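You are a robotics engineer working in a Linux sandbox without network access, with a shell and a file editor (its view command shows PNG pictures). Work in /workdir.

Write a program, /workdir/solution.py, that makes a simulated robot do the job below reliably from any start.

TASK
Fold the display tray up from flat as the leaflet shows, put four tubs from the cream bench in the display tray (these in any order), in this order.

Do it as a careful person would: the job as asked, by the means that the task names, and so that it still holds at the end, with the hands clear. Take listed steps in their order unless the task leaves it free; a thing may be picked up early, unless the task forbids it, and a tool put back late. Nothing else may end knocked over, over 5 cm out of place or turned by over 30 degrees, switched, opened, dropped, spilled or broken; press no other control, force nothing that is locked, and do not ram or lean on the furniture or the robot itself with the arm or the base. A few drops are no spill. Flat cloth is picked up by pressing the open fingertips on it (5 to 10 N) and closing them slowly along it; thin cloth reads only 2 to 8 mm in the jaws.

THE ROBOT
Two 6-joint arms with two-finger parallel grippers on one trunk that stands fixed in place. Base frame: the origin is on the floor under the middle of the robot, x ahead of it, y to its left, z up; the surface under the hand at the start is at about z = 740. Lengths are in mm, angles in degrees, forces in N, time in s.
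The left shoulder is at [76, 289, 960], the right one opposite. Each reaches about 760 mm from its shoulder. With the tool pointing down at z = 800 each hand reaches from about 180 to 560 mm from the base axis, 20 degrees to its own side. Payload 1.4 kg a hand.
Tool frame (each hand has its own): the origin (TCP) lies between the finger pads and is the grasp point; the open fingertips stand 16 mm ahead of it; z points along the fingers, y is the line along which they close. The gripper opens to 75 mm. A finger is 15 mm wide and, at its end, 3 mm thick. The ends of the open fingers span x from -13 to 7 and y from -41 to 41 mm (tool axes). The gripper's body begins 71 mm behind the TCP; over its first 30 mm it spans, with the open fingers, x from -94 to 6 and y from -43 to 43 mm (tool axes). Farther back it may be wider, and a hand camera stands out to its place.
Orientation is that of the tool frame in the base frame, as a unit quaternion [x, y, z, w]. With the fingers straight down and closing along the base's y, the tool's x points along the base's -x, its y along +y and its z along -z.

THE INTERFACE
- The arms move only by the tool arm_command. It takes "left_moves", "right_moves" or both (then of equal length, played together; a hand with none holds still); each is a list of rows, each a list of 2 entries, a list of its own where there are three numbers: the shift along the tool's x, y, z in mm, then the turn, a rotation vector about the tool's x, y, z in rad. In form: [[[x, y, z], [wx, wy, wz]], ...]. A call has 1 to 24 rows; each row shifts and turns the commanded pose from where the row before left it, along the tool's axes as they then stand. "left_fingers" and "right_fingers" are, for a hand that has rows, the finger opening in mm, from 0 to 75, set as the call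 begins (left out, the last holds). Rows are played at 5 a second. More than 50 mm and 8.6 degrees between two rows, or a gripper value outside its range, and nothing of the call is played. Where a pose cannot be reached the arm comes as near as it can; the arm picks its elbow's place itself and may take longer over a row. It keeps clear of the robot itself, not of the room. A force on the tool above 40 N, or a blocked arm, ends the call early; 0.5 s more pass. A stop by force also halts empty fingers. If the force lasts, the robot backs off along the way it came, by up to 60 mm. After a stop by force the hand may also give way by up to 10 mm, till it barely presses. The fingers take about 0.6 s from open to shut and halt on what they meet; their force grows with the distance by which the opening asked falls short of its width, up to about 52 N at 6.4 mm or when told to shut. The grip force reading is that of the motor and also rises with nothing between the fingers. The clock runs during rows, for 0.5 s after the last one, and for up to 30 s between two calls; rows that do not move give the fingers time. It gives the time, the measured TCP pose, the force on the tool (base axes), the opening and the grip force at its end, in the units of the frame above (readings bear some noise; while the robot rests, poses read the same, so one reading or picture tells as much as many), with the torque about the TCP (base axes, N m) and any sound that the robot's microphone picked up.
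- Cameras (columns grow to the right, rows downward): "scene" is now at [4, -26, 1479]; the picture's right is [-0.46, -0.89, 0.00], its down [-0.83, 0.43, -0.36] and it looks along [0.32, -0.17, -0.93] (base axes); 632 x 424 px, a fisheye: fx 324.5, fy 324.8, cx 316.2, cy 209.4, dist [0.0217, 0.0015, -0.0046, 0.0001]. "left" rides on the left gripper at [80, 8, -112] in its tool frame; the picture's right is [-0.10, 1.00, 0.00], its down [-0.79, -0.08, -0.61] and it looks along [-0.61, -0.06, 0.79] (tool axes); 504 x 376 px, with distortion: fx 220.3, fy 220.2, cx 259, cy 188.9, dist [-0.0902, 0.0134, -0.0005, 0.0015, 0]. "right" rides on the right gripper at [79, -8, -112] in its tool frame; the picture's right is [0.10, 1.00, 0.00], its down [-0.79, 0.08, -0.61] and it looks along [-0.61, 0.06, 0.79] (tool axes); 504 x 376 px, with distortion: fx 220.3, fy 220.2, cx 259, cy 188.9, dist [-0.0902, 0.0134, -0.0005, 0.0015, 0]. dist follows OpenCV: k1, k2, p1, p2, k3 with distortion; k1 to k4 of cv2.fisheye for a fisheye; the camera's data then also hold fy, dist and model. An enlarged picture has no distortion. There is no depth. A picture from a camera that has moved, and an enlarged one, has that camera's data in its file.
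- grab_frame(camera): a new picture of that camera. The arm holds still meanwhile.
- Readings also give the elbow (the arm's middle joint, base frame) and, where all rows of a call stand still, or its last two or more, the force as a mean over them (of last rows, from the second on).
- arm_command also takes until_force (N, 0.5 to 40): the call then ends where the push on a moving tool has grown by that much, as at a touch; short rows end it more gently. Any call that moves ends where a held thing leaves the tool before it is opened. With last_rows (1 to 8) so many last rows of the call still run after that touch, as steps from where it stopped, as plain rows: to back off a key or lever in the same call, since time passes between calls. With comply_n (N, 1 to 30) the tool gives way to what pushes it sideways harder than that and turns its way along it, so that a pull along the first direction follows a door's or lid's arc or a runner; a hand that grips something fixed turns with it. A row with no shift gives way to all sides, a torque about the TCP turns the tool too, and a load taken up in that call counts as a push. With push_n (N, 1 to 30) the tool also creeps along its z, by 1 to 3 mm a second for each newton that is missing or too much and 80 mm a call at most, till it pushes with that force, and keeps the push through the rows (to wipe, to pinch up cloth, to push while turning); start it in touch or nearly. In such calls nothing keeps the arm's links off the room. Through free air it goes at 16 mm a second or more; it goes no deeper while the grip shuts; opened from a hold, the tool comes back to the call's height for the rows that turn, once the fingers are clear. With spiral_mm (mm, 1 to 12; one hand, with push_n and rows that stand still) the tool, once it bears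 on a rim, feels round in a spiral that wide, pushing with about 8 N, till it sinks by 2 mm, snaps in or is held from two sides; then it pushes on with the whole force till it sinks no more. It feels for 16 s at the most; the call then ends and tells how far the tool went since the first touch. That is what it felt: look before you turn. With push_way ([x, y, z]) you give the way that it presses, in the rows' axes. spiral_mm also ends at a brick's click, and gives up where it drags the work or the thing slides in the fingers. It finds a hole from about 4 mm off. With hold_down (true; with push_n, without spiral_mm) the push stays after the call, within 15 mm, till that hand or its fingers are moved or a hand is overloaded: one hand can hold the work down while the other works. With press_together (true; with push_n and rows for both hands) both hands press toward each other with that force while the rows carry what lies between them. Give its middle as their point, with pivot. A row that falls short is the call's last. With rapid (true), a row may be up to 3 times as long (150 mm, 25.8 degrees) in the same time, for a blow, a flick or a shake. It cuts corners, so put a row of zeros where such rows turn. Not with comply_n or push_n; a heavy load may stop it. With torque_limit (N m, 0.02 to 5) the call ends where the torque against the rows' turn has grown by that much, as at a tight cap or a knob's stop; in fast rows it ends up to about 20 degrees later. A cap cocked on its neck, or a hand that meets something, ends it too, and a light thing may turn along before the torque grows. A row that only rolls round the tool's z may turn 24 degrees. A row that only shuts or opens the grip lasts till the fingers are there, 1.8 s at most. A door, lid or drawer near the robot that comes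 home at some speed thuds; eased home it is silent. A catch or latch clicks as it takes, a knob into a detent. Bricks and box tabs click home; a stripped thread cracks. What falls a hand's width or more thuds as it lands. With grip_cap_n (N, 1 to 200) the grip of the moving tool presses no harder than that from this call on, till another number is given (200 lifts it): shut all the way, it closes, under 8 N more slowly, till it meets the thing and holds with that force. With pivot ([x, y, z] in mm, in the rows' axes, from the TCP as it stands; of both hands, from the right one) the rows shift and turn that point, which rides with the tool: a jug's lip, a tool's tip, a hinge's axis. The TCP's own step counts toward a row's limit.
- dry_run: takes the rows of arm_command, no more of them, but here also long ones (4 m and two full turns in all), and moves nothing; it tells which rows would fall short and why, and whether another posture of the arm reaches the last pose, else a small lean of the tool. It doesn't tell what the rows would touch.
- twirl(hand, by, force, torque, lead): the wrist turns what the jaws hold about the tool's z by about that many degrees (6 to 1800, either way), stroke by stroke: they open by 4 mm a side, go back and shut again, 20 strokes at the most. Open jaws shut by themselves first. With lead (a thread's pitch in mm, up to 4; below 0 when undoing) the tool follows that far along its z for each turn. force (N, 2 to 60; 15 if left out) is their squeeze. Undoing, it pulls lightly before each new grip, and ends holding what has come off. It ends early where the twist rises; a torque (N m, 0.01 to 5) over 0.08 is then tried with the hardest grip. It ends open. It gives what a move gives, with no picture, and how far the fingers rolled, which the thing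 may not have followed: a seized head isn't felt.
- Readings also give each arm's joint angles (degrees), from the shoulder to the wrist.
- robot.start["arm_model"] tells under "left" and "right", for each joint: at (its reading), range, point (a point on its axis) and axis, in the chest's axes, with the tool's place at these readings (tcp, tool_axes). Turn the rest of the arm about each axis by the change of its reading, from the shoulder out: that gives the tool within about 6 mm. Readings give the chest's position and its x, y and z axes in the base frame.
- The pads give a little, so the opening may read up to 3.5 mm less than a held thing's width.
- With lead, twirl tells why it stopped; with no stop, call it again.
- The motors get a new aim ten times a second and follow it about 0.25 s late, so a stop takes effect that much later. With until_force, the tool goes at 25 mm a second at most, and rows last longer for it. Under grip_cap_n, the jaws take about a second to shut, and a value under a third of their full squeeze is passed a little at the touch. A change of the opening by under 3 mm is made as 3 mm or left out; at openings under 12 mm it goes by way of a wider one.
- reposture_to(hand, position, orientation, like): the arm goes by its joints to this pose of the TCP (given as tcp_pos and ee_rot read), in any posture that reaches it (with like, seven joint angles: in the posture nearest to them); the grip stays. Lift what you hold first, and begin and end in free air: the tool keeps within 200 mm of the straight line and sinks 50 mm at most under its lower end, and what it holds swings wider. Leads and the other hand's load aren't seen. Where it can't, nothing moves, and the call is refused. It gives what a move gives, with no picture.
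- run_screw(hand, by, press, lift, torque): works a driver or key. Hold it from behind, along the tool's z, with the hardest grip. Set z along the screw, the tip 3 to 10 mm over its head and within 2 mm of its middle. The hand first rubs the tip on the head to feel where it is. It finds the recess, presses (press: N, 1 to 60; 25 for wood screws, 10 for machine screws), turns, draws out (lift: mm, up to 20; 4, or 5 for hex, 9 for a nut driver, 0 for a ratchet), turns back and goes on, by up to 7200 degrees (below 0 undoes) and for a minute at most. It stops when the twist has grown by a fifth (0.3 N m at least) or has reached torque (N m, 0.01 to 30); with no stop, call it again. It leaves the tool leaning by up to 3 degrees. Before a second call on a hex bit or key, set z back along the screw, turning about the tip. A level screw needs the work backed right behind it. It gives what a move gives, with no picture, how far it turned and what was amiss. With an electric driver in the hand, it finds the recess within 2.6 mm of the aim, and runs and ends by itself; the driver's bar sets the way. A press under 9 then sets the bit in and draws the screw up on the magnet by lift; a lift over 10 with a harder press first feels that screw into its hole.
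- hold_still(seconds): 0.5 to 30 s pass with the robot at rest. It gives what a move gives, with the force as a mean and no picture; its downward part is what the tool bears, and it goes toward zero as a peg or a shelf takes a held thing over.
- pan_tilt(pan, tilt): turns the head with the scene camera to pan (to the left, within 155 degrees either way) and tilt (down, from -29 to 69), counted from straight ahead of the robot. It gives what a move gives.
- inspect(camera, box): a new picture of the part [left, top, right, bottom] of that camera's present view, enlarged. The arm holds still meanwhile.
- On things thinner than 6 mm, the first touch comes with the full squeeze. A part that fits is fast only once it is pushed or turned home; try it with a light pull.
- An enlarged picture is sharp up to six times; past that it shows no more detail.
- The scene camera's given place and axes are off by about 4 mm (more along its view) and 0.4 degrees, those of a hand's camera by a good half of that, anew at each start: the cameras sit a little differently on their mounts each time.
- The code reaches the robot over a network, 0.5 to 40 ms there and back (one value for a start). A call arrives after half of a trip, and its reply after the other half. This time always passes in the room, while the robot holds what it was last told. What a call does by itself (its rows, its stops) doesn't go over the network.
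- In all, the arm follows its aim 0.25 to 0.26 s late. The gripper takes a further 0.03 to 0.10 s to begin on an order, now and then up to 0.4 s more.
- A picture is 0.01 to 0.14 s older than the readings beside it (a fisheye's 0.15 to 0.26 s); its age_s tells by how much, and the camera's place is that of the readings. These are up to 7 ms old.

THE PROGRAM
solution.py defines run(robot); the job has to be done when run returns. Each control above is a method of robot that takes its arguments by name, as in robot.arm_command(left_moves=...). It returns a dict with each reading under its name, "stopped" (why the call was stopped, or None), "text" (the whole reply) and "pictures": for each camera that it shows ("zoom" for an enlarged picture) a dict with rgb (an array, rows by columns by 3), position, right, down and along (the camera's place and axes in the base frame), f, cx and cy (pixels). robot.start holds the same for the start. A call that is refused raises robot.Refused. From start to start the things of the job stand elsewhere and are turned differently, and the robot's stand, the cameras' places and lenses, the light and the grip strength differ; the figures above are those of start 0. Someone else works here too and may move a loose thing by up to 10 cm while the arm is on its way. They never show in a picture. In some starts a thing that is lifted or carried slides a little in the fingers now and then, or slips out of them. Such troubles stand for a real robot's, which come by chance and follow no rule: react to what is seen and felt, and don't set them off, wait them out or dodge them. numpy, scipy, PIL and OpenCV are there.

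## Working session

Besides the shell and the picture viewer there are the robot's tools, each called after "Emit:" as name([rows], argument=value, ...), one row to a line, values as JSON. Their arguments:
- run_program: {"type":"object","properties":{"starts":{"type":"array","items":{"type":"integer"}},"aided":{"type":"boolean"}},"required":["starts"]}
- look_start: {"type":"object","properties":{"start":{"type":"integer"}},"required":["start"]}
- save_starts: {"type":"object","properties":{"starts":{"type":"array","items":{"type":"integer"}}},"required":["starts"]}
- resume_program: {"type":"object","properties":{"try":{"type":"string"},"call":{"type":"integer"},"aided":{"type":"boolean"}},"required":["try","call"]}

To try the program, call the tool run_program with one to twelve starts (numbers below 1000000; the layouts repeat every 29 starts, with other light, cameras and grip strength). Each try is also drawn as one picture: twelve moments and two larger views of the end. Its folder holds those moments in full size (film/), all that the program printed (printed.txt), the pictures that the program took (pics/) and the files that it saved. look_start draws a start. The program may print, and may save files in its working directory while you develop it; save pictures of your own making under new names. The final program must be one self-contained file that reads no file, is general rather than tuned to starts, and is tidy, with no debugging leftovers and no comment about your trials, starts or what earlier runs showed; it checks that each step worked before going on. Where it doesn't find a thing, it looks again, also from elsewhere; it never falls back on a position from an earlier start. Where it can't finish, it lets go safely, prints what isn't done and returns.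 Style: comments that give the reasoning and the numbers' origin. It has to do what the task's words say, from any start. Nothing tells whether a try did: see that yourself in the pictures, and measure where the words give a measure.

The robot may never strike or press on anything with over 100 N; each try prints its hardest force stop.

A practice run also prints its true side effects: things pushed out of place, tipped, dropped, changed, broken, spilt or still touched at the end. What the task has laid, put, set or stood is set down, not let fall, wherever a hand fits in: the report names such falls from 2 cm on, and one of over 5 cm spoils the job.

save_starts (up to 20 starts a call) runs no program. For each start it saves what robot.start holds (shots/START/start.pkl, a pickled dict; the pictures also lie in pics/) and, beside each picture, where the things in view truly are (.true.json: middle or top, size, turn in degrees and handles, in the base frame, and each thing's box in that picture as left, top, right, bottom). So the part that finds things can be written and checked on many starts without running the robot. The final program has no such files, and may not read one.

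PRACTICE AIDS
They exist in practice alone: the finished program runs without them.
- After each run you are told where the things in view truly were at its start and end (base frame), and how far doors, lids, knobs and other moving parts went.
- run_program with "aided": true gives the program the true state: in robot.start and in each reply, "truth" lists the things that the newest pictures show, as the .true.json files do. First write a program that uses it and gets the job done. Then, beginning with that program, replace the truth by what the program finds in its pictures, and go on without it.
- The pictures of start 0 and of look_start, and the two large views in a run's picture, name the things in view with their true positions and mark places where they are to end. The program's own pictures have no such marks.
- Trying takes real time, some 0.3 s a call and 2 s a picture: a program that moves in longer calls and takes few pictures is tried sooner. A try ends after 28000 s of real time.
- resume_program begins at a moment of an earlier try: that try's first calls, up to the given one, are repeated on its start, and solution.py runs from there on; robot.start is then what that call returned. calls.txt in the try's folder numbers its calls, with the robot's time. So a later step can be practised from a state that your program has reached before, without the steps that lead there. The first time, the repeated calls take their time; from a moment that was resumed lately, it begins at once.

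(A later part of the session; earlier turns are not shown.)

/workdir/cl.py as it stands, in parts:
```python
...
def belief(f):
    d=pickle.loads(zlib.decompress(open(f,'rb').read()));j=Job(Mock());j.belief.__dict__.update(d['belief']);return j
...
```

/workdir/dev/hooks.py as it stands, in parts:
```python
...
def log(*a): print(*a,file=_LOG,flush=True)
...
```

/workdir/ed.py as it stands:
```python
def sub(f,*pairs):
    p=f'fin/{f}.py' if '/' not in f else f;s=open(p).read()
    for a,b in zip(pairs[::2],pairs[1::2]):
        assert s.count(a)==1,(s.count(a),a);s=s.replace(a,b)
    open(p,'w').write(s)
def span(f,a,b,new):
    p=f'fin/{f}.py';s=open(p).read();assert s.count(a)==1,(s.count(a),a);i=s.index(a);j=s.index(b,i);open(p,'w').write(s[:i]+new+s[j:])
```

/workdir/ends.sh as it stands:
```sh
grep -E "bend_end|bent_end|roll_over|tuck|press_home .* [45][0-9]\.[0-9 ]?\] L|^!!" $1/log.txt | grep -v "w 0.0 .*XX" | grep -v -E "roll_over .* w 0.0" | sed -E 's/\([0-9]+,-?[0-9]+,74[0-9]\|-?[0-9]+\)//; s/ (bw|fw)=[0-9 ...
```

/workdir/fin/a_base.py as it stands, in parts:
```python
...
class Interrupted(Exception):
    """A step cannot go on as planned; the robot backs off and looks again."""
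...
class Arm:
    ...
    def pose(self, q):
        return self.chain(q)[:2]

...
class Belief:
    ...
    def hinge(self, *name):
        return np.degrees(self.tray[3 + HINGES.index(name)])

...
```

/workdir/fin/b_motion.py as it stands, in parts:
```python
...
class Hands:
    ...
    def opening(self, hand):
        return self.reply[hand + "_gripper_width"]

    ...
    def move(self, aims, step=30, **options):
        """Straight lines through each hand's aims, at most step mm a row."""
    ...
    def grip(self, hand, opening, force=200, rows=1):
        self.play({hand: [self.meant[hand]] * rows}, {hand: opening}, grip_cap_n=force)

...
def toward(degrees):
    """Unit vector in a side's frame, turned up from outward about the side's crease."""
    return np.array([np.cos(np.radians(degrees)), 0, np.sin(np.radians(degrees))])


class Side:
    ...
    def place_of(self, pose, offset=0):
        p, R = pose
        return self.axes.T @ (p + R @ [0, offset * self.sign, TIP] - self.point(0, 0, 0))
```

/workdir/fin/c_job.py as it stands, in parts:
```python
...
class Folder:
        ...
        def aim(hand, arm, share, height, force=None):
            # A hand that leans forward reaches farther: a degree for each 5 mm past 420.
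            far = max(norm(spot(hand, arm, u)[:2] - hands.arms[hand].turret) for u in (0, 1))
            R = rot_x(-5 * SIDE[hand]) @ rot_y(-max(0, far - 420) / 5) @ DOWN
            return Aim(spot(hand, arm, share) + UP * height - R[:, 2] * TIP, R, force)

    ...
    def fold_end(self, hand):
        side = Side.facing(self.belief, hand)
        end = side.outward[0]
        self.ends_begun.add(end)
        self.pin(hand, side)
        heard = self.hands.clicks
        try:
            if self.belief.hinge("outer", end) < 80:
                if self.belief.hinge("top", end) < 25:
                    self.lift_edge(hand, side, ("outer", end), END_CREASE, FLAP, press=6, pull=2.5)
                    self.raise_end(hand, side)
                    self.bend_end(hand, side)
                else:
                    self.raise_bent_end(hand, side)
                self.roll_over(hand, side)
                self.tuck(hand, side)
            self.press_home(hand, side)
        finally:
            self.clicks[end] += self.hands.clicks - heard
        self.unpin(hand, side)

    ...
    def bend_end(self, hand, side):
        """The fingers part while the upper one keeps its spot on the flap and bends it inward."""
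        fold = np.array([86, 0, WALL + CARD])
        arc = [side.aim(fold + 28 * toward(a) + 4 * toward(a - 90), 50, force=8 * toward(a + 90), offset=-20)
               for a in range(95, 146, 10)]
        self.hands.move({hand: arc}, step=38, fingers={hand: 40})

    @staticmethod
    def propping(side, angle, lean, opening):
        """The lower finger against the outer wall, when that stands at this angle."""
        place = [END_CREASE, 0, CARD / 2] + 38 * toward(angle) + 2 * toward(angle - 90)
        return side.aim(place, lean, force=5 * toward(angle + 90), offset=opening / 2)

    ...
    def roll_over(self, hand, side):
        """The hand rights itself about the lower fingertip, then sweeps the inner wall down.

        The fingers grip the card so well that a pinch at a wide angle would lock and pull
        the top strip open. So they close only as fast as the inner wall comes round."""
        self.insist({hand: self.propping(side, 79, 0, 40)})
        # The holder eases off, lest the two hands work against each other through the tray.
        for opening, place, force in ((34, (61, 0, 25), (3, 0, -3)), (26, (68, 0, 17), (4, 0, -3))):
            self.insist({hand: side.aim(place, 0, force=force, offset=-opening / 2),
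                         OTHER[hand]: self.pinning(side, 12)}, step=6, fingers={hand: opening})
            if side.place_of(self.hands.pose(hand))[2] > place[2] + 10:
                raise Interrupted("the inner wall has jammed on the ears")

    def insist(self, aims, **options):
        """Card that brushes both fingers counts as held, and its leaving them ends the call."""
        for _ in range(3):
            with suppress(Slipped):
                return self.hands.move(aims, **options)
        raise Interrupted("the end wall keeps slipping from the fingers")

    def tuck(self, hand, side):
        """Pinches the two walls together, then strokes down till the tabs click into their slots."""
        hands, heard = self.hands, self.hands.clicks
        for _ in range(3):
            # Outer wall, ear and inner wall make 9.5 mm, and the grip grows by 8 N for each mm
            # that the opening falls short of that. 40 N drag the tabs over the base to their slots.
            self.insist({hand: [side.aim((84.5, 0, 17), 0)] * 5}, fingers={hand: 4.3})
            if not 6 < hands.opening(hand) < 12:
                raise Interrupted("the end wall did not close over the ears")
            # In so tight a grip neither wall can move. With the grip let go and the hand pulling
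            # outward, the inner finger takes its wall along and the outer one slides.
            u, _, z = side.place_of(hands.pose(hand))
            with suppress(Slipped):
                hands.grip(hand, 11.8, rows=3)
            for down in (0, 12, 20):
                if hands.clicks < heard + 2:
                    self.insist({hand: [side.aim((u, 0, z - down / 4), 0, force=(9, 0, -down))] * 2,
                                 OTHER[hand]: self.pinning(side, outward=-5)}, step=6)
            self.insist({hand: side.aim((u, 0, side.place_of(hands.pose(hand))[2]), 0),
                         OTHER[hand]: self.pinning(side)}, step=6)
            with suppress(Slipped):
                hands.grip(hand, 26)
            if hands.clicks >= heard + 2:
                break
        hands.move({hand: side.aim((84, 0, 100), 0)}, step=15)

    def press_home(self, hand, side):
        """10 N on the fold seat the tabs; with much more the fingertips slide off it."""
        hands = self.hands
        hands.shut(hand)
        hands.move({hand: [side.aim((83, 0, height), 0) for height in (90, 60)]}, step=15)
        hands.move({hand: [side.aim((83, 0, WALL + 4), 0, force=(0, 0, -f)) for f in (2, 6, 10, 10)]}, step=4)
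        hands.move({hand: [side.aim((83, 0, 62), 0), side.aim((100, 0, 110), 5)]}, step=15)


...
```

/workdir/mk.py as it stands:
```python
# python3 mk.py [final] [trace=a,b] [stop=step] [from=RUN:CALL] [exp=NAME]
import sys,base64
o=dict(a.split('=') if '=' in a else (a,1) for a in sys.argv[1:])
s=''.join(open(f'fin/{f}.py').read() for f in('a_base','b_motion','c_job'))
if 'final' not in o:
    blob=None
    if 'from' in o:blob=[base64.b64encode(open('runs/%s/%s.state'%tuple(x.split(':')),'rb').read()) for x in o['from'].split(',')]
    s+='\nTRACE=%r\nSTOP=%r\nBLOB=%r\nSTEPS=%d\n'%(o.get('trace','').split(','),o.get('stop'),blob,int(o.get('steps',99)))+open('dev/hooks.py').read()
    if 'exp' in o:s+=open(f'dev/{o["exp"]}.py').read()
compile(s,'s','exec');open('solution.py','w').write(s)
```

Emit:
resume_program(try="057_start6", call=192, aided=true)

```text
start 6: the program ran to its end; ended at 395 s after 90 calls; force stops 0; side effects: none; picture: runs/058_start6/film.png
truly, at the start (base frame, mm): display tray middle [471.0, 30.0, 741.0], turned 46.0 degrees; tub middle [341.0, 298.0, 780.0], turned -59.0 degrees; display tray inside top [468.0, 32.0, 743.0], turned 46.0 degrees; tub middle [386.0, 432.0, 780.0], turned -119.0 degrees; tub middle [509.0, -194.0, 780.0], turned -106.0 degrees; tub middle [378.0, -226.0, 780.0], turned -89.0 degrees; display tray back wall middle [395.0, 103.0, 741.0], turned to 0.0 degrees (shut 90.0, open 0.0); display tray right back ear middle [481.0, 190.0, 741.0], turned to 0.0 degrees (shut 90.0, open 0.0); display tray left back ear middle [312.0, 15.0, 741.0], turned to 0.0 degrees (shut 90.0, open 0.0); display tray right outer wall middle [550.0, 110.0, 741.0], turned to 0.0 degrees (shut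 90.0, open 0.0); display tray right wall top middle [569.0, 130.0, 741.0], turned to 0.0 degrees (shut 90.0, open 0.0); display tray right inner wall middle [588.0, 149.0, 741.0], turned to 0.0 degrees (shut 90.0, open 0.0); display tray left outer wall middle [393.0, -51.0, 741.0], turned to 0.0 degrees (shut 90.0, open 0.0); display tray left wall top middle [374.0, -71.0, 741.0], turned to 0.0 degrees (shut 90.0, open 0.0); display tray left inner wall middle [355.0, -90.0, 741.0], turned to 0.0 degrees (shut 90.0, open 0.0); display tray front wall middle [547.0, -44.0, 741.0], turned to 0.0 degrees (shut 90.0, open 0.0)
truly, at the end (base frame, mm): display tray middle [442.0, -10.0, 741.0], turned 92.0 degrees; tub middle [485.0, -358.0, 780.0], turned -127.0 degrees; display tray inside top [438.0, -10.0, 743.0], turned 92.0 degrees; tub middle [382.0, -360.0, 780.0], turned -113.0 degrees; tub middle [462.0, 359.0, 780.0], turned -50.0 degrees; tub middle [386.0, 432.0, 780.0], turned -119.0 degrees; display tray right inner wall middle [437.0, 157.0, 742.0], turned to -0.0 degrees (shut 90.0, open 0.0); display tray left back ear middle [399.0, -96.0, 766.0], turned to 89.6 degrees (shut 90.0, open 0.0); display tray right wall top middle [438.0, 130.0, 742.0], turned to -0.0 degrees (shut 90.0, open 0.0); display tray left wall top middle [445.0, -95.0, 791.0], turned to 70.1 degrees (shut 90.0, open 0.0); display tray right back ear middle [393.0, 78.0, 766.0], turned to 83.7 degrees (shut 90.0, open 0.0); display tray left outer wall middle [445.0, -98.0, 766.0], turned to 89.5 degrees (shut 90.0, open 0.0)
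truly, parts that move: display tray back wall turns from 90 (shut) to 0 (open) degrees: 0 at the start, -0.1 to 160.9 on the way, 87.4 at the end; display tray right back ear turns from 90 (shut) to 0 (open) degrees: 0 at the start, -75.5 to 166.9 on the way, 83.7 at the end; display tray left back ear turns from 90 (shut) to 0 (open) degrees: 0 at the start, -78.2 to 161.1 on the way, 89.6 at the end; display tray right outer wall turns from 90 (shut) to 0 (open) degrees: 0 at the start, 0 to 0.4 on the way, 0.4 at the end; display tray right wall top turns from 90 (shut) to 0 (open) degrees: 0 at the start, 0 to 0 on the way, -0 at the end; display tray right inner wall turns from 90 (shut) to 0 (open) degrees: 0 at the start, 0 to 0 on the way, -0 at the end; display tray left outer wall turns from 90 (shut) to 0 (open) degrees: 0 at the start, 0 to 92.4 on the way, 89.5 at the end; display tray left wall top turns from 90 (shut) to 0 (open) degrees: 0 at the start, 0 to 99.7 on the way, 70.1 at the end
```

```bash
cd /workdir && sh ends.sh runs/058_start6
```

```text
 216 340 bend_end r [76.4 -3.3 53.6] L [50 0] e [-3.6 -1.6 8.7] F [ 2 -1 7] w 40.2 1.5 >> lbe=109 lfe=106 liw=12 low=92 lwt=41 rbe=84 rfe=84
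 218 342 roll_over r [70.5 -2.2 51.3] L [ 2 -1] e [ 9.1 -2.9 10.3] F [ 6 -2 17] w 39.5 0.1 >> lbe=112 lfe=108 liw=18 low=92 lwt=71 rbe=84 rfe=84
 220 344 roll_over r [82.3 -1.7 25.2] L [0 0] e [-6.5 -0.5 3.5] F [-2 0 7] w 33.8 0.9 >> lbe=93 lfe=93 liw=46 low=91 lwt=100 rbe=84 rfe=84
 222 345 roll_over r [82.9 -1.3 17.7] L [0 0] e [-11.8 0.1 4.3] F [-4 -2 9] w 26.2 2.0 >> lbe=92 lfe=92 liw=56 low=90 lwt=99 rbe=84 rfe=84
 224 347 tuck r [84.8 -1.9 19.6] L [1 0] e [ 0.5 -1.8 2.6] F [-2 5 2] w 8.5 34.0 >> lbe=90 lfe=90 liw=111 low=90 lwt=69 rbe=84 rfe=84
 226 349 tuck r [83.5 -1.2 19.4] L [1 0] e [-0.8 -1.1 2.5] F [-1 2 2] w 13.2 13.6 >> lbe=90 lfe=90 liw=102 low=90 lwt=71 rbe=84 rfe=84
 228 350 tuck r [90.1 -1.3 19.3] L [0 0] e [-22.2 1.3 1.4] F [-4 -7 -2] w 11.8 5.9
 228 350 tuck l [17. -5.2 -1.8] L [24 -2] e [-33.3 4.5 27.8] F [-4 2 28] w 0.0 44.4 >> lbe=90 lfe=90 liw=106 low=90 lwt=70 rbe=84 rfe=84
!! tuck stopped in row 1 (right hand): the held thing left the tool; the commanded pose is now the measured one ['stopped in row 1 (right hand): the held thing left the tool; the commanded pose is now
 230 352 tuck r [87.7 -1. 19.3] L [0 0] e [0. 0. 0.] F [ 0 -2 0] w 11.5 3.8
 230 352 tuck l [11.6 -1.8 4.3] L [26 -1] e [0. 0. 0.] F [-1 1 6] w 0.0 44.4 >> lbe=90 lfe=90 liw=106 low=90 lwt=70 rbe=84 rfe=84
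 232 354 tuck r [91.1 -2.7 10.1] L [ 0 -1] e [-25.3 1.5 4.7] F [-8 0 10] w 11.8 5.3
 232 354 tuck l [15.8 -8.8 -5.2] L [25 -2] e [-34.3 0.9 24.2] F [ 0 0 27] w 0.0 44.5 >> lbe=90 lfe=90 liw=106 low=90 lwt=70 rbe=84 rfe=84
 234 355 tuck r [91.1 -3.2 3.6] L [ 0 -1] e [-28.3 2. 6.6] F [-8 0 14] w 12.0 6.2
 234 355 tuck l [15.8 -8.7 -5.2] L [25 -2] e [-34.3 1. 24.2] F [-1 1 27] w 0.0 44.9 >> lbe=90 lfe=90 liw=107 low=90 lwt=70 rbe=84 rfe=84
 236 357 tuck r [84.8 -1.9 6.2] L [0 0] e [ 0.1 -1.8 2.6] F [ 5 -8 0] w 12.0 6.0
 236 357 tuck l [12.8 -6.2 -1.6] L [25 -2] e [-24.1 2.1 23.4] F [ 5 1 26] w 0.0 44.5 >> lbe=90 lfe=90 liw=107 low=90 lwt=70 rbe=84 rfe=84
 238 358 tuck r [86.4 -1.3 6.6] L [0 0] e [ 1.6 -1.2 2.9] F [-1 1 0] w 25.8 0.0 >> lbe=90 lfe=90 liw=107 low=90 lwt=70 rbe=84 rfe=84
 240 360 tuck r [85.6 -1.8 9.6] L [0 0] e [ 1. -1.7 -7.5] F [ 1 -3 -12] w 8.5 34.2 >> lbe=90 lfe=90 liw=111 low=90 lwt=69 rbe=84 rfe=84
 242 361 tuck r [85.1 -0.9 15.2] L [0 0] e [ 0.6 -0.9 -1.8] F [ 2 -6 -1] w 12.5 4.7 >> lbe=90 lfe=90 liw=106 low=90 lwt=70 rbe=84 rfe=84
 244 363 tuck r [90.9 -1.4 9.7] L [-1 -1] e [-22.4 1.3 1.7] F [-6 -5 6] w 12.2 3.8
 244 363 tuck l [17.5 -7.2 -5.2] L [25 -2] e [-32.6 2.5 24.3] F [-2 1 28] w 0.0 44.2 >> lbe=90 lfe=90 liw=106 low=90 lwt=70 rbe=84 rfe=84
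 246 364 tuck r [91.3 -1.8 3.1] L [ 0 -1] e [-26.1 2.6 7.8] F [-9 2 18] w 12.5 4.7
 246 364 tuck l [17.7 -7.1 -5.4] L [25 -2] e [-32.5 2.6 24.1] F [-2 0 28] w 0.0 44.4 >> lbe=90 lfe=90 liw=106 low=90 lwt=70 rbe=84 rfe=84
 248 366 tuck r [92.1 -3.7 0.2] L [-1 -1] e [-28.3 2. 13.1] F [-8 0 26] w 12.5 4.9
 248 366 tuck l [17.7 -7. -5.4] L [25 -2] e [-32.5 2.7 24.1] F [-2 0 26] w 0.0 44.5 >> lbe=90 lfe=90 liw=106 low=90 lwt=70 rbe=84 rfe=84
 250 368 tuck r [85. -0.9 5.3] L [0 0] e [-0.5 -0.8 5.1] F [-2 4 6] w 12.2 4.4
 250 368 tuck l [12.9 -6.1 -1.4] L [25 -1] e [-24. 2.1 23.7] F [ 4 1 26] w 0.0 44.9 >> lbe=90 lfe=90 liw=106 low=90 lwt=70 rbe=84 rfe=84
 252 369 tuck r [88.9 -1.2 5.3] L [-1 -1] e [ 3.2 -1. 4.9] F [ 6 -6 6] w 26.0 0.0 >> lbe=90 lfe=90 liw=106 low=90 lwt=70 rbe=84 rfe=84
 254 371 tuck r [85.4 -1.3 9.2] L [0 0] e [ 0.7 -1.3 -7.9] F [ -2 6 -13] w 8.5 33.8 >> lbe=90 lfe=90 liw=110 low=90 lwt=70 rbe=84 rfe=84
 256 372 tuck r [85. -0.9 14.9] L [0 0] e [ 0.4 -0.9 -2.2] F [ 3 -5 1] w 12.5 4.6 >> lbe=90 lfe=90 liw=106 low=90 lwt=70 rbe=84 rfe=84
 258 374 tuck r [91.5 -0.8 10.8] L [-1 -1] e [-21.5 1.9 3.2] F [-9 1 8] w 12.2 4.2
 258 374 tuck l [17.9 -7.4 -6. ] L [25 -2] e [-32.3 2.3 23.5] F [-1 0 28] w 0.0 44.8 >> lbe=90 lfe=90 liw=106 low=90 lwt=70 rbe=84 rfe=84
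 260 375 tuck r [91.5 -1.7 2.6] L [0 0] e [-25.6 2.7 7.7] F [-8 1 19] w 12.2 4.1
 260 375 tuck l [17.8 -7.2 -6. ] L [25 -2] e [-32.4 2.5 23.5] F [-2 2 28] w 0.0 43.9 >> lbe=90 lfe=90 liw=106 low=90 lwt=70 rbe=84 rfe=84
 262 376 tuck r [92.2 -2.8 0.1] L [-1 -1] e [-27.9 3. 13.4] F [-8 1 27] w 12.2 4.6
 262 376 tuck l [17.8 -7.2 -5.9] L [25 -2] e [-32.4 2.5 23.6] F [-2 0 25] w 0.0 44.1 >> lbe=90 lfe=90 liw=106 low=90 lwt=70 rbe=84 rfe=84
 264 378 tuck r [85.5 0.2 5.3] L [0 0] e [0.3 0.3 5.2] F [0 1 5] w 12.2 3.9
 264 378 tuck l [13.1 -5.9 -1.7] L [25 -1] e [-23.8 2.3 23.4] F [ 2 2 27] w 0.0 44.0 >> lbe=90 lfe=90 liw=106 low=90 lwt=70 rbe=84 rfe=84
 266 380 tuck r [89.9 -0.3 5.9] L [-1 0] e [ 4.4 -0.2 5.6] F [2 4 6] w 26.0 0.1 >> lbe=90 lfe=90 liw=106 low=90 lwt=70 rbe=84 rfe=84
 268 382 tuck r [84.2 0.1 98.4] L [0 0] e [ 0.2 0.1 -1.6] F [ 0 2 -2] w 26.2 0.0 >> lbe=90 lfe=90 liw=106 low=90 lwt=70 rbe=84 rfe=84
 272 384 press_home r [83.4 -3. 59.9] L [ 0 -1] e [ 0.4 -2.8 -0.2] F [0 0 2] w 0.0 41.5
 274 386 press_home r [84.6 -1.8 52.8] L [0 0] e [-1.6 -1.2 9.4] F [ 1 -2 19] w 0.0 41.8
```

```bash
cd /workdir && python3 - <<'E'
from ed import *
span('c_job','    def tuck(self, hand, side):','    def press_home','''    def tuck(self, hand, side):
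        """Pinches the two walls together, then strokes down till the tabs click into their slots."""
        hands, heard = self.hands, self.hands.clicks
        for squeeze in (19, 24, 19, 28):
            # Outer wall, ear and inner wall make 9.5 mm, and the grip grows by 8 N for each mm
            # that the opening falls short of that. 40 N drag the tabs over the base to their slots.
            self.insist({hand: [side.aim((84.5, 0, 17), 0)] * 5}, fingers={hand: 4.3})
            if not 6 < hands.opening(hand) < 12:
                raise Interrupted("the end wall did not close over the ears")
            # The gripper locks itself, so it has to let go before it can hold more lightly.
            u, _, z = side.place_of(hands.pose(hand))
            with suppress(Slipped):
                hands.grip(hand, 13, rows=3)
            hands.grip(hand, 0, force=squeeze, rows=3)
            # Under a push of about the grip, the outer finger slides down its wall, and the
            # inner one takes its wall along.
            for down in (squeeze - 6, squeeze):
                if hands.opening(hand) < 9.9 and hands.clicks < heard + 2:
                    hands.move({hand: [side.aim((u, 0, z - 3), 0, force=(0, 0, -down))] * 2}, step=5)
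            hands.move({hand: side.aim(side.place_of(hands.pose(hand)), 0)}, step=5)
            with suppress(Slipped):
                hands.grip(hand, 26)
            if hands.clicks >= heard + 2:
                break
            self.insist({hand: side.aim((84.5, 0, 17), 0)}, step=8)
        self.insist({hand: side.aim((84, 0, 100), 0)}, step=15)

''')
sub('c_job','''    def propping(side, angle, lean, opening):''','''    def propping(side, angle, lean, opening, push=5):''')
sub('c_job','force=5 * toward(angle + 90), offset=opening / 2)','force=push * toward(angle + 90), offset=opening / 2)')
sub('c_job','self.insist({hand: self.propping(side, 79, 0, 40)})','self.insist({hand: self.propping(side, 84, 15, 40, 0)});self.insist({hand: self.propping(side, 84, 0, 40, 0)})')
sub('c_job','''            if self.belief.hinge("outer", end) < 80:
                if self''','''            if self.belief.hinge("outer", end) > 80:
                self.hands.move({hand: [side.aim((84.5, 0, height), 0) for height in (100, 17)]},
                                step=15, fingers={hand: 36})
            else:
                if self''')
sub('c_job','''                self.roll_over(hand, side)
                self.tuck(hand, side)
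''','''                self.roll_over(hand, side)
            self.tuck(hand, side)
''')
E
python3 mk.py from=057_start6:192,057_start7:190,057_start12:197,057_start23:216,057_start23:280 trace=bend_end,roll_over,tuck,press_home steps=1
cat > ends.sh <<'E'
grep -E "bend_end|bent_end|roll_over|tuck|press_home .* [45][0-9]\.[0-9 ]?\] L|^!!" $1/log.txt | awk '!/SNAP/ && / w 0.0 / && !/press_home/{next}{print}' | sed -E 's/\([0-9]+,-?[0-9]+,74[0-9]\|-?[0-9]+\)//; s/ (bw|fw)=[0-9]+//g; s/ +/ /g' | awk '/SNAP/{sub(/ SNAP [0-9]+ [a-z_!]+/,"");printf " >>%s",$0;next}{printf "\n%s",$0}' | cut -c1-190
E
```

```text
(no output)
```

Emit:
resume_program(try="057_start6", call=192, aided=true)

```text
start 6: the program ran to its end; ended at 370 s after 62 calls; force stops 0; side effects: none; picture: runs/059_start6/film.png
truly, at the start (base frame, mm): display tray middle [471.0, 30.0, 741.0], turned 46.0 degrees; tub middle [341.0, 298.0, 780.0], turned -59.0 degrees; display tray inside top [468.0, 32.0, 743.0], turned 46.0 degrees; tub middle [386.0, 432.0, 780.0], turned -119.0 degrees; tub middle [509.0, -194.0, 780.0], turned -106.0 degrees; tub middle [378.0, -226.0, 780.0], turned -89.0 degrees; display tray back wall middle [395.0, 103.0, 741.0], turned to 0.0 degrees (shut 90.0, open 0.0); display tray right back ear middle [481.0, 190.0, 741.0], turned to 0.0 degrees (shut 90.0, open 0.0); display tray left back ear middle [312.0, 15.0, 741.0], turned to 0.0 degrees (shut 90.0, open 0.0); display tray right outer wall middle [550.0, 110.0, 741.0], turned to 0.0 degrees (shut 90.0, open 0.0); display tray right wall top middle [569.0, 130.0, 741.0], turned to 0.0 degrees (shut 90.0, open 0.0); display tray right inner wall middle [588.0, 149.0, 741.0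], turned to 0.0 degrees (shut 90.0, open 0.0); display tray left outer wall middle [393.0, -51.0, 741.0], turned to 0.0 degrees (shut 90.0, open 0.0); display tray left wall top middle [374.0, -71.0, 741.0], turned to 0.0 degrees (shut 90.0, open 0.0); display tray left inner wall middle [355.0, -90.0, 741.0], turned to 0.0 degrees (shut 90.0, open 0.0); display tray front wall middle [547.0, -44.0, 741.0], turned to 0.0 degrees (shut 90.0, open 0.0)
truly, at the end (base frame, mm): display tray middle [443.0, -10.0, 741.0], turned 92.0 degrees; tub middle [485.0, -358.0, 780.0], turned -127.0 degrees; display tray inside top [439.0, -10.0, 743.0], turned 92.0 degrees; tub middle [382.0, -360.0, 780.0], turned -113.0 degrees; tub middle [462.0, 359.0, 780.0], turned -50.0 degrees; tub middle [386.0, 432.0, 780.0], turned -119.0 degrees; display tray right inner wall middle [438.0, 156.0, 742.0], turned to -0.0 degrees (shut 90.0, open 0.0); display tray left back ear middle [400.0, -97.0, 766.0], turned to 89.6 degrees (shut 90.0, open 0.0); display tray right wall top middle [439.0, 130.0, 742.0], turned to -0.0 degrees (shut 90.0, open 0.0); display tray left wall top middle [446.0, -95.0, 790.0], turned to 85.4 degrees (shut 90.0, open 0.0); display tray right back ear middle [395.0, 77.0, 766.0], turned to 83.8 degrees (shut 90.0, open 0.0); display tray left outer wall middle [446.0, -99.0, 766.0], turned to 89.4 degrees (shut 90.0, open 0.0); display tray left inner wall middle [446.0, -92.0, 766.0], turned to 93.7 degrees (shut 90.0, open 0.0); display tray right outer wall middle [440.0, 102.0, 742.0], turned to 0.2 degrees (shut 90.0, open 0.0)
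truly, parts that move: display tray back wall turns from 90 (shut) to 0 (open) degrees: 0 at the start, 0 to 88.2 on the way, 88 at the end; display tray right back ear turns from 90 (shut) to 0 (open) degrees: 0 at the start, 0 to 83.9 on the way, 83.8 at the end; display tray left back ear turns from 90 (shut) to 0 (open) degrees: 0 at the start, 0 to 109.5 on the way, 89.6 at the end; display tray right outer wall turns from 90 (shut) to 0 (open) degrees: 0 at the start, 0 to 0.2 on the way, 0.2 at the end; display tray right wall top turns from 90 (shut) to 0 (open) degrees: 0 at the start, 0 to 0 on the way, -0 at the end; display tray right inner wall turns from 90 (shut) to 0 (open) degrees: 0 at the start, 0 to 0 on the way, -0 at the end; display tray left outer wall turns from 90 (shut) to 0 (open) degrees: 0 at the start, 0 to 92.5 on the way, 89.4 at the end; display tray left wall top turns from 90 (shut) to 0 (open) degrees: 0 at the start, 0 to 99.5 on the way, 85.4 at the end
```

```bash
cd /workdir && sh ends.sh runs/059_start6
```

```text
 216 340 bend_end r [76.2 -3.5 53.9] L [50 -1] e [-3.7 -1.8 8.8] F [ 2 -3 7] w 40.2 1.8 >> lbe=109 lfe=106 liw=12 low=92 lwt=40 rbe=84 rfe=84
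 218 342 roll_over r [73.6 -2.5 50.4] L [16 0] e [-0.8 -2.3 6.2] F [ 3 -4 9] w 40.0 0.0 >> lbe=110 lfe=106 liw=12 low=92 lwt=71 rbe=84 rfe=84
 220 343 roll_over r [74.6 -2. 50.2] L [ 1 -1] e [ 0.8 -1.8 11.1] F [ 3 1 14] w 39.8 0.1 >> lbe=108 lfe=106 liw=15 low=92 lwt=78 rbe=84 rfe=84
 222 344 roll_over r [82.7 -0.9 24.8] L [-1 0] e [-6.2 0.2 3.2] F [-2 -2 7] w 34.0 1.1 >> lbe=92 lfe=92 liw=47 low=91 lwt=100 rbe=84 rfe=84
 224 346 roll_over r [83.1 -1.2 17.6] L [0 0] e [-11.6 0.3 4.2] F [-3 -1 8] w 26.5 1.9 >> lbe=91 lfe=91 liw=56 low=90 lwt=99 rbe=84 rfe=84
 226 347 tuck r [85.2 -1.5 19.7] L [1 0] e [ 0.9 -1.4 2.8] F [-2 8 2] w 8.5 40.6 >> lbe=90 lfe=90 liw=111 low=90 lwt=69 rbe=84 rfe=84
 228 348 tuck r [84.1 -0.6 18.7] L [1 0] e [-0.2 -0.6 1.8] F [-1 4 0] w 12.5 0.3 >> lbe=90 lfe=90 liw=105 low=90 lwt=70 rbe=84 rfe=84
 230 350 tuck r [85.6 -0.7 18.6] L [0 0] e [ 1.3 -0.6 1.6] F [-1 -1 0] w 9.0 17.3 >> lbe=90 lfe=90 liw=110 low=90 lwt=70 rbe=84 rfe=84
 232 352 tuck r [87.2 -1. 15.1] L [0 0] e [-2.4 0.5 9.3] F [ 1 -1 18] w 9.0 17.8 >> lbe=90 lfe=90 liw=109 low=90 lwt=71 rbe=84 rfe=84
 234 353 tuck r [88.5 -1.6 13.4] L [-1 -1] e [-3.3 0.8 12.5] F [-1 2 22] w 9.0 18.2 heard: click, click >> lbe=90 lfe=90 liw=100 low=90 lwt=81 rbe=84 rfe=84
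 236 354 tuck r [87.1 -0.9 16.9] L [0 0] e [-1.3 0.7 3.6] F [-2 7 5] w 9.0 18.5 >> lbe=90 lfe=90 liw=100 low=90 lwt=81 rbe=84 rfe=84
 238 355 tuck r [86.8 -0.8 17.3] L [0 0] e [-1.6 0.8 4. ] F [0 1 0] w 26.0 0.1 >> lbe=90 lfe=90 liw=99 low=90 lwt=80 rbe=84 rfe=84
 240 357 tuck r [82.7 0.7 99.3] L [0 0] e [-1.2 0.6 -0.6] F [-1 2 -1] w 26.0 0.1 >> lbe=90 lfe=90 liw=99 low=90 lwt=80 rbe=84 rfe=84
 246 362 press_home r [82.8 -1.2 51.7] L [0 0] e [-3.3 -0.6 8.4] F [-1 0 16] w 0.0 43.9
```

```bash
cd /workdir && python3 - <<'E'
from ed import *
sub('c_job','self.insist({hand: self.propping(side, 84, 15, 40, 0)});self.insist({hand: self.propping(side, 84, 0, 40, 0)})','self.insist({hand: self.propping(side, 74, 25, 40, -2)});self.insist({hand: self.propping(side, 78, 5, 40, -2)});self.insist({hand: self.propping(side, 86, 0, 40, 3)})')
E
python3 mk.py from=057_start6:192,057_start7:190,057_start12:197,057_start23:216,057_start23:280 trace=bend_end,roll_over,tuck,press_home steps=1
```

```text
(no output)
```

Emit:
resume_program(try="057_start6", call=192, aided=true)

```text
start 6: the program ran to its end; ended at 371 s after 64 calls; force stops 0; side effects: none; picture: runs/060_start6/film.png
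truly, at the start (base frame, mm): display tray middle [471.0, 30.0, 741.0], turned 46.0 degrees; tub middle [341.0, 298.0, 780.0], turned -59.0 degrees; display tray inside top [468.0, 32.0, 743.0], turned 46.0 degrees; tub middle [386.0, 432.0, 780.0], turned -119.0 degrees; tub middle [509.0, -194.0, 780.0], turned -106.0 degrees; tub middle [378.0, -226.0, 780.0], turned -89.0 degrees; display tray back wall middle [395.0, 103.0, 741.0], turned to 0.0 degrees (shut 90.0, open 0.0); display tray right back ear middle [481.0, 190.0, 741.0], turned to 0.0 degrees (shut 90.0, open 0.0); display tray left back ear middle [312.0, 15.0, 741.0], turned to 0.0 degrees (shut 90.0, open 0.0); display tray right outer wall middle [550.0, 110.0, 741.0], turned to 0.0 degrees (shut 90.0, open 0.0); display tray right wall top middle [569.0, 130.0, 741.0], turned to 0.0 degrees (shut 90.0, open 0.0); display tray right inner wall middle [588.0, 149.0, 741.0], turned to 0.0 degrees (shut 90.0, open 0.0); display tray left outer wall middle [393.0, -51.0, 741.0], turned to 0.0 degrees (shut 90.0, open 0.0); display tray left wall top middle [374.0, -71.0, 741.0], turned to 0.0 degrees (shut 90.0, open 0.0); display tray left inner wall middle [355.0, -90.0, 741.0], turned to 0.0 degrees (shut 90.0, open 0.0); display tray front wall middle [547.0, -44.0, 741.0], turned to 0.0 degrees (shut 90.0, open 0.0)
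truly, at the end (base frame, mm): display tray middle [443.0, -10.0, 741.0], turned 92.0 degrees; tub middle [485.0, -358.0, 780.0], turned -127.0 degrees; display tray inside top [439.0, -10.0, 743.0], turned 92.0 degrees; tub middle [382.0, -360.0, 780.0], turned -113.0 degrees; tub middle [462.0, 359.0, 780.0], turned -50.0 degrees; tub middle [386.0, 432.0, 780.0], turned -119.0 degrees; display tray right inner wall middle [438.0, 157.0, 742.0], turned to -0.0 degrees (shut 90.0, open 0.0); display tray left back ear middle [399.0, -96.0, 766.0], turned to 89.6 degrees (shut 90.0, open 0.0); display tray right wall top middle [438.0, 130.0, 742.0], turned to -0.0 degrees (shut 90.0, open 0.0); display tray left wall top middle [445.0, -95.0, 790.0], turned to 84.2 degrees (shut 90.0, open 0.0); display tray right back ear middle [394.0, 78.0, 766.0], turned to 83.8 degrees (shut 90.0, open 0.0); display tray left outer wall middle [445.0, -98.0, 766.0], turned to 89.4 degrees (shut 90.0, open 0.0); display tray left inner wall middle [445.0, -91.0, 767.0], turned to 94.9 degrees (shut 90.0, open 0.0); display tray right outer wall middle [439.0, 103.0, 742.0], turned to 0.1 degrees (shut 90.0, open 0.0)
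truly, parts that move: display tray back wall turns from 90 (shut) to 0 (open) degrees: 0 at the start, 0 to 88 on the way, 88 at the end; display tray right back ear turns from 90 (shut) to 0 (open) degrees: 0 at the start, 0 to 83.9 on the way, 83.8 at the end; display tray left back ear turns from 90 (shut) to 0 (open) degrees: 0 at the start, 0 to 108.8 on the way, 89.6 at the end; display tray right outer wall turns from 90 (shut) to 0 (open) degrees: 0 at the start, 0 to 0.1 on the way, 0.1 at the end; display tray right wall top turns from 90 (shut) to 0 (open) degrees: 0 at the start, 0 to 0 on the way, -0 at the end; display tray right inner wall turns from 90 (shut) to 0 (open) degrees: 0 at the start, 0 to 0 on the way, -0 at the end; display tray left outer wall turns from 90 (shut) to 0 (open) degrees: 0 at the start, 0 to 92.4 on the way, 89.4 at the end; display tray left wall top turns from 90 (shut) to 0 (open) degrees: 0 at the start, 0 to 99.3 on the way, 84.2 at the end
```

```bash
cd /workdir && sh ends.sh runs/060_start6
```

```text
 216 340 bend_end r [76.2 -3.2 54. ] L [50 0] e [-3.7 -1.5 9. ] F [ 2 -1 6] w 40.2 1.7 >> lbe=109 lfe=106 liw=12 low=92 lwt=40 rbe=84 rfe=84
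 218 341 roll_over r [78.8 -1.4 51. ] L [27 0] e [-8.4 -1.2 7.7] F [ 0 -2 4] w 40.2 1.4 >> lbe=99 lfe=98 liw=12 low=91 lwt=65 rbe=84 rfe=84
 220 343 roll_over r [80.2 -1.3 42.9] L [5 0] e [-4. -0.7 4.2] F [ 2 -5 4] w 40.0 0.6 >> lbe=90 lfe=90 liw=10 low=90 lwt=98 rbe=84 rfe=84
 222 344 roll_over r [67.8 -0.9 42.7] L [1 0] e [ 4.5 -1.3 2.2] F [ 4 -6 2] w 40.0 0.2 >> lbe=90 lfe=90 liw=8 low=90 lwt=98 rbe=84 rfe=84
 224 346 roll_over r [81.9 0.4 25.4] L [0 0] e [-6.8 1.5 3.8] F [-2 -1 7] w 34.2 1.1 >> lbe=90 lfe=90 liw=45 low=90 lwt=99 rbe=84 rfe=84
 226 347 roll_over r [83.4 0. 18.3] L [0 0] e [-11.3 1.5 4.9] F [-4 -1 8] w 26.5 1.8 >> lbe=90 lfe=90 liw=57 low=90 lwt=99 rbe=84 rfe=84
 228 348 tuck r [84.9 -0.8 20.1] L [0 0] e [ 0.5 -0.7 3.2] F [-2 4 2] w 8.5 41.3 >> lbe=90 lfe=90 liw=110 low=90 lwt=70 rbe=84 rfe=84
 230 350 tuck r [83.8 0.6 19.2] L [1 0] e [-0.5 0.6 2.3] F [-1 4 0] w 12.5 0.3 >> lbe=90 lfe=90 liw=106 low=90 lwt=70 rbe=84 rfe=84
 232 351 tuck r [85. 0.4 19.3] L [0 0] e [0.6 0.4 2.4] F [-3 6 1] w 9.0 18.4 >> lbe=90 lfe=90 liw=110 low=90 lwt=70 rbe=84 rfe=84
 234 352 tuck r [87.1 0. 16.1] L [0 0] e [-2.2 1.5 10. ] F [ 0 0 17] w 9.0 18.1 >> lbe=90 lfe=90 liw=110 low=90 lwt=70 rbe=84 rfe=84
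 236 353 tuck r [87.8 -0.8 13.8] L [0 0] e [-3.6 1.5 12.6] F [-3 3 23] w 9.0 18.7 heard: click, click >> lbe=90 lfe=90 liw=100 low=90 lwt=81 rbe=84 rfe=84
 238 355 tuck r [87.8 0.6 17.5] L [1 1] e [0.3 1.4 3.9] F [-3 6 4] w 9.0 18.6 >> lbe=90 lfe=90 liw=99 low=90 lwt=81 rbe=84 rfe=84
 240 356 tuck r [87. 0.8 17.7] L [1 1] e [-0.6 1.6 4.1] F [0 0 0] w 26.0 0.0 >> lbe=90 lfe=90 liw=98 low=90 lwt=81 rbe=84 rfe=84
 242 358 tuck r [82.8 1.2 99.7] L [1 1] e [-1.1 1.1 -0.2] F [ 0 0 -2] w 26.0 0.0 >> lbe=90 lfe=90 liw=98 low=90 lwt=81 rbe=84 rfe=84
 248 362 press_home r [82.9 0.1 51.8] L [0 0] e [-3.2 0.7 8.5] F [ 1 -1 16] w 0.0 44.0
```

```bash
cd /workdir && python3 - <<'E'
from ed import *
sub('c_job','self.insist({hand: self.propping(side, 74, 25, 40, -2)});self.insist({hand: self.propping(side, 78, 5, 40, -2)});self.insist({hand: self.propping(side, 86, 0, 40, 3)})','self.insist({hand: self.propping(side, 86, 0, 40, push=3.5)})')
sub('c_job','''        self.hands.move({hand: arc}, step=38, fingers={hand: 40})
''','''        self.hands.move({hand: arc}, step=38, fingers={hand: 40})
        # That has pushed the ears in by 20 degrees, and the flap would trap them there. So it is
        # drawn outward on its way down, which lets them spring back under the top strip.
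        for angle, lean in ((74, 25), (78, 5)):
            self.insist({hand: self.propping(side, angle, lean, 40, push=-2)})
''')
E
grep -E "^STEP|^!!|fold_ear" runs/057_start8/log.txt | head -24 | cut -c1-330; echo; grep -vE "^   see (left|right) True q 0.[6-9]" runs/057_start17/log.txt | awk '/^STEP 90/{n=1} /^STEP 149/{n=0} n' | cut -c1-190 | sed -E 's/ +/ /g'
```

```text
STEP 5 t 5 real 10 calibrate site None
STEP 38 t 46 real 67 stand_aside [398.7 279.2] site [390.  40.]
STEP 51 t 62 real 89 stand_aside [287.5 280.8] site [390.  40.]
STEP 64 t 76 real 111 stand_aside [ 279.8 -276.1] site [390.  40.]
STEP 77 t 91 real 132 drag [390.  40.] -81.34141954139388 site [390.  40.]
STEP 86 t 105 real 158 drag [390.  40.] -39.426767056559086 site [390.  40.]
STEP 95 t 121 real 182 fold_side right site [390.  40.]
 119   159 fold_ear    r [140.9  91.6  14.2] L [18 19] e [-0.4 -2.2 -0.9] F [0 0 2] w 0.0 38.6
 120   165 fold_ear    r [56.9 58.9 12.9] L [ 7 20] e [-2.1  2.4 -0.1] F [-3  5 -1] w 0.0 38.0
 121   167 fold_ear    r [36.8 76.9 96.6] L [10 20] e [-0.9  2.1  1.7] F [-1  2 -3] w 0.0 38.5
 126   174 fold_ear    r [142.1 -98.9  14.6] L [20 -1] e [ 0.7 -4.6 -0.6] F [0 0 2] w 0.0 38.1
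!! fold_ear a pose is out of reach ["right hand out of reach, approached as far as the arm can: row 17 (row 17: the arm would meet the robot's body; short by 12.0 mm and 4.0 degrees)"]
 127   178 fold_ear    r [  59.7 -153.5   16.4] L [18  4] e [0. 0. 0.] F [ 0  0 -1] w 0.0 38.4
   SNAP 0 !!fold_ear (403,41,741|3) bw=87 lbe=84 rbe=30
STEP 135 t 188 real 297 fold_side right site [390.  40.]
 144   202 fold_ear    r [141.3 -99.3  15.1] L [20 -1] e [-0.2 -5.1 -0. ] F [1 0 2] w 0.0 38.8
!! fold_ear a pose is out of reach ["right hand out of reach, approached as far as the arm can: row 16 (row 16: the arm would meet the robot's body; short by 3.0 mm and 1.0 degrees)"]
 145   206 fold_ear    r [  60.1 -155.4   15.3] L [18  3] e [0. 0. 0.] F [ 0  1 -2] w 0.0 38.4
   SNAP 1 !!fold_ear (402,46,741|3) bw=87 lbe=84 rbe=28
STEP 153 t 215 real 344 fold_side right site [390.  40.]
 162   229 fold_ear    r [142.1 -99.1  14.2] L [20 -1] e [ 0.8 -4.9 -1. ] F [-1  0  2] w 0.0 38.3
!! fold_ear a pose is out of reach ["right hand out of reach, approached as far as the arm can: row 17 (row 17: the arm would meet the robot's body; short by 13.0 mm and 4.0 degrees)"]
 163   233 fold_ear    r [  61.1 -155.8   16. ] L [18  3] e [0. 0. 0.] F [ 1  1 -2] w 0.0 38.5
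   SNAP 2 !!fold_ear (400,48,741|3) bw=87 lbe=83 rbe=26

STEP 90 t 116 real 163 drag [465. 30.] 57.01888103606245 site [465. 30.]
 91 121 drag r [ 63.9 -109.9 89.5] L [-5 17] e [-1. 0.1 -0.5] F [ 0 -7 0] w 0.0 38.5
 91 121 drag l [ 63. 105.8 89. ] L [15 13] e [-1.9 -4.1 -0.9] F [ 4 -5 0] w 0.0 38.7
 92 122 drag r [ 63.3 -111.1 12. ] L [-6 18] e [-1.7 -1. 0. ] F [0 0 1] w 0.0 38.7
 92 122 drag l [ 67.5 100.6 16.7] L [14 12] e [ 2.3 -9. 4.8] F [ 6 -6 12] w 0.0 38.4
 93 124 drag r [ 64.7 -114.3 2.5] L [-6 17] e [-1.8 11.4 11.9] F [-1 -1 21] w 0.0 38.7
 93 124 drag l [71.1 96.9 7.6] L [13 11] e [-6.4 -1.4 18.8] F [ 2 -2 30] w 0.0 38.4
!! drag stopped in row 9 (right hand): the force on the tool passed its limit at 40 N (the readings are from after the stop); the commanded pose is now the measured one []
 94 126 drag r [ 124.2 -107.7 6. ] L [-5 18] e [0. 0. 0.] F [0 5 5] w 0.4 1.1
 94 126 drag l [70.3 52.6 16.8] L [17 17] e [0. 0. 0.] F [ 5 -5 8] w 0.0 38.6
 SNAP 0 !!drag (511,69,741|-39) 
PRINT drag was interrupted: stopped in row 9 (right hand): the force on the tool passed its limit at 40 N (the readings are from after the stop); the commanded pose is now the measured one
 96 128 back_off r [ 123.5 -112.2 116.3] L [-5 18] e [ 1.1 1.8 -3.6] F [ 0 1 -2] w 0.0 0.0
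reposture right [-0.3 0.2 1.7] None
 98 131 back_off l [ 74.5 49.2 115.6] L [18 17] e [-1.5 2.2 -5. ] F [-1 0 -2] w 0.0 38.8
reposture left [-2.8 0. -1. ] None
 see scene False q 0.10 m 6 [514.5 100.7] -57.0 | T (511,69,742|-39) 
 see scene True q 1.00 m 1 [509.5 69.3] -39.4 | T (511,69,742|-39) 
 found [ 619. -328.1] [360.6 385. ] [291.4 289.3] [ 638.9 -205.7] filled 0 | T (622,-330,780) (361,385,780) (642,-208,780) (292,289,780)
STEP 103 t 136 real 195 drag [465. 30.] 39.401725968194995 site [465. 30.]
 104 140 drag r [112. 30.2 92.2] L [16 11] e [2. 0.2 2.3] F [ 6 -2 0] w 0.0 0.0
 104 140 drag l [109. -29.6 90.3] L [-8 18] e [-1. 0.3 0.3] F [0 0 1] w 0.0 38.5
 105 141 drag r [114.9 28.3 13.9] L [15 11] e [ 4.7 -1.6 1.9] F [-1 0 2] w 0.0 0.2
 105 141 drag l [105.4 -37.1 16.4] L [-7 16] e [-4.3 -6.7 4.5] F [ 0 -1 13] w 0.0 39.2
 106 143 drag r [117.3 28.3 2.3] L [14 11] e [-8.6 2.5 11.5] F [ 1 0 22] w 0.0 0.1
 106 143 drag l [103.9 -42. 6.1] L [-7 15] e [-0.6 3.4 16.8] F [-2 -5 31] w 0.0 38.8
 107 146 drag r [119.1 94.5 2.9] L [12 9] e [ 16.4 -17.7 8.1] F [10 -6 22] w 0.0 0.1
 107 146 drag l [ 18.2 -83.1 11.8] L [-13 21] e [38.1 42.1 17.2] F [11 3 16] w 0.0 38.1
 108 148 drag r [105.5 52.9 14. ] L [ 7 18] e [-1.9 -1.1 0.8] F [-1 2 -2] w 0.0 0.1
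 108 148 drag l [107.1 -16.4 20.7] L [ 2 20] e [ 2.6 3.9 -0.4] F [ 0 1 -3] w 0.0 38.6
 109 149 drag r [93.2 70.7 90.4] L [ 8 19] e [-4.4 2.3 0.4] F [ 0 0 -1] w 0.0 0.0
 109 149 drag l [ 99.7 -40.8 90. ] L [ 3 20] e [-0.7 3.4 -0. ] F [-1 3 -1] w 0.0 38.3
 see scene True q 1.00 m 28 [491.9 39.8] -10.0 | T (495,41,742|-10) 
 found [ 617.1 -328.6] [359.4 384.7] [290.1 288.9] [ 637.2 -206.2] filled 0 | T (622,-330,780) (361,385,780) (642,-208,780) (292,289,780)
STEP 112 t 153 real 220 drag [465. 30.] 9.954405106449073 site [465. 30.]
 113 156 drag r [111.5 -1.4 89.2] L [ 7 12] e [ 1.4 -1.4 -0.8] F [ 5 -5 -1] w 0.0 0.0
 113 156 drag l [109.4 0.8 90.2] L [ 3 12] e [-0.6 0.8 0.2] F [ 1 -7 1] w 0.0 38.4
 114 158 drag r [112.3 -4.2 11.6] L [ 6 12] e [ 2.1 -4. -0.3] F [0 0 1] w 0.0 0.1
 114 158 drag l [108. -5.4 16.2] L [ 3 10] e [-1.9 -5. 4.2] F [ 1 -3 11] w 0.0 38.5
 115 159 drag r [113.5 -4.1 2.1] L [ 6 12] e [-6. 4.7 10.1] F [ 4 -3 20] w 0.0 0.0
 115 159 drag l [110.6 -9. 9.2] L [ 3 10] e [-3.3 1.7 17.1] F [ 0 -1 30] w 0.0 39.1
 116 161 drag r [121.4 7.2 2.5] L [7 9] e [ 2.1 -28.1 7.3] F [ 4 -9 19] w 0.0 0.0
 116 161 drag l [ 93.3 -35.1 12. ] L [ 1 18] e [ 7.3 56.2 14. ] F [ 7 9 17] w 0.0 38.5
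 117 162 drag r [108. 2.1 13.7] L [ 5 14] e [-3.6 -0.9 1. ] F [-1 6 -2] w 0.0 0.1
 117 162 drag l [109.4 20.7 21.3] L [ 5 11] e [ 2.8 3.2 -0.3] F [ 0 0 -3] w 0.0 38.5
 118 164 drag r [107.2 17.1 91.7] L [ 5 14] e [-2.3 -1.3 1.7] F [ 0 0 -3] w 0.0 0.1
 118 164 drag l [111.4 -6. 89.1] L [ 5 11] e [ 2.5 1.2 -0.9] F [-2 5 -1] w 0.0 38.5
 see scene True q 1.00 m 27 [484.9 33.7] -3.4 | T (489,34,742|-3) 
 found [358.1 384.7] [ 616.2 -328.3] [288.9 288.9] [ 636.2 -206. ] filled 0 | T (622,-330,780) (361,385,780) (642,-208,780) (292,289,780)
STEP 121 t 167 real 241 drag [465. 30.] 3.3667874346559046 site [465. 30.]
 122 171 drag r [111. 1.1 90.8] L [ 6 12] e [1. 1.1 0.8] F [ 3 -6 0] w 0.0 0.1
 122 171 drag l [109.1 -0.6 91.4] L [5 8] e [-0.8 -0.6 1.4] F [ 1 -6 0] w 0.0 38.5
 123 172 drag r [111.7 -3.3 12.7] L [ 5 11] e [ 1.5 -3.2 0.7] F [ 0 -1 1] w 0.0 0.1
 123 172 drag l [109.8 -7.7 15.7] L [5 7] e [-0.1 -7.3 3.7] F [ 2 -3 10] w 0.0 38.6
 124 174 drag r [113.4 -3.6 2.4] L [ 5 12] e [-4.6 5.8 10.3] F [-1 2 20] w 0.0 0.0
 124 174 drag l [111.9 -11.1 9.5] L [4 6] e [-3.2 -3.2 16.5] F [ 0 1 31] w 0.0 38.4
 125 175 drag r [115.5 0.3 3.2] L [ 5 10] e [ 1.9 -23.5 7.2] F [ 2 -8 16] w 0.0 0.1
 125 175 drag l [106.1 -21.1 11.8] L [ 3 13] e [ 1.8 50.7 13. ] F [ 5 9 18] w 0.0 38.4
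 126 177 drag r [109.3 -0.3 13.2] L [ 4 12] e [-2.9 -1.5 -0.2] F [ 0 1 -4] w 0.0 0.1
 126 177 drag l [112.6 17.7 21. ] L [5 8] e [ 2.9 1.4 -0.5] F [ 0 1 -3] w 0.0 38.8
 127 178 drag r [106.1 15.4 91. ] L [ 5 13] e [-3.7 3.6 1. ] F [ 1 1 -2] w 0.0 0.1
 127 178 drag l [109. -1.1 89.8] L [5 8] e [-0.5 3.3 -0.2] F [ 0 1 -2] w 0.0 38.7
 see scene True q 1.00 m 23 [482.6 32.9] -2.1 | T (488,34,742|-2) 
 found [ 615.4 -328. ] [356.9 384.7] [287.8 288.8] [ 635.3 -205.7] filled 0 | T (622,-330,780) (361,385,780) (642,-208,780) (292,289,780)
STEP 130 t 182 real 263 fold_side right site [465. 30.]
 131 186 pin l [10.5 0. 98. ] L [24 12] e [0.5 0.1 3. ] F [ 2 -5 1] w 0.0 38.8
 134 188 pin l [10.1 -4.8 15. ] L [25 11] e [ 0.3 -4.4 2.9] F [ 1 -1 7] w 0.0 38.8
 135 190 pin l [11.8 -9.5 2.4] L [25 10] e [-22.8 10.9 28.5] F [ 5 -4 34] w 0.0 38.9
 136 193 pin r [149.8 -2.2 109.2] L [ 5 13] e [-0.3 -2.2 -0.8] F [ 3 -6 -1] w 60.5 0.1
 139 196 lift_edge r [107.1 -5. 13.8] L [ 4 12] e [ 2.4 -4.9 -0.8] F [0 1 2] w 60.5 0.0
 140 197 lift_edge r [105.1 -4. 3.9] L [ 4 12] e [ 1. -0. 5.] F [ 3 -5 15] w 60.5 0.1
!! lift_edge stopped in row 6 (left hand): the force on the tool passed its limit at 40 N (the readings are from after the stop); the commanded pose is now the measured one []
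 141 198 lift_edge r [103.3 -4.5 5.9] L [ 4 12] e [0. 0. 0.] F [-2 6 3] w 60.5 0.0
 141 198 lift_edge l [ 8.1 -3.8 13.6] L [27 11] e [0. 0. 0.] F [ 3 -2 11] w 0.0 0.0
 SNAP 1 !!lift_edge (490,25,741|-2) 
PRINT fold_side was interrupted: stopped in row 6 (left hand): the force on the tool passed its limit at 40 N (the readings are from after the stop); the commanded pose is now the measured o
 143 201 back_off r [104.5 -7.1 118.1] L [ 4 12] e [-0.3 1.3 -1.3] F [ 0 0 -1] w 60.5 0.1
reposture right [-1.6 -0.7 -0.2] None
 145 204 back_off l [ 16.5 -11.8 112.1] L [26 10] e [-0.8 -4.1 -9. ] F [ 0 1 -2] w 0.0 0.1
reposture left [-1.5 -0.5 0.4] None
 see scene True q 1.00 m 1 [482.4 26.7] -2.1 | T (488,27,741|-2) 
 found [ 615. -327.5] [356.2 385.4] [287.1 289.4] [ 634.8 -205.1] filled 0 | T (622,-330,780) (361,385,780) (642,-208,780) (292,289,780)
```

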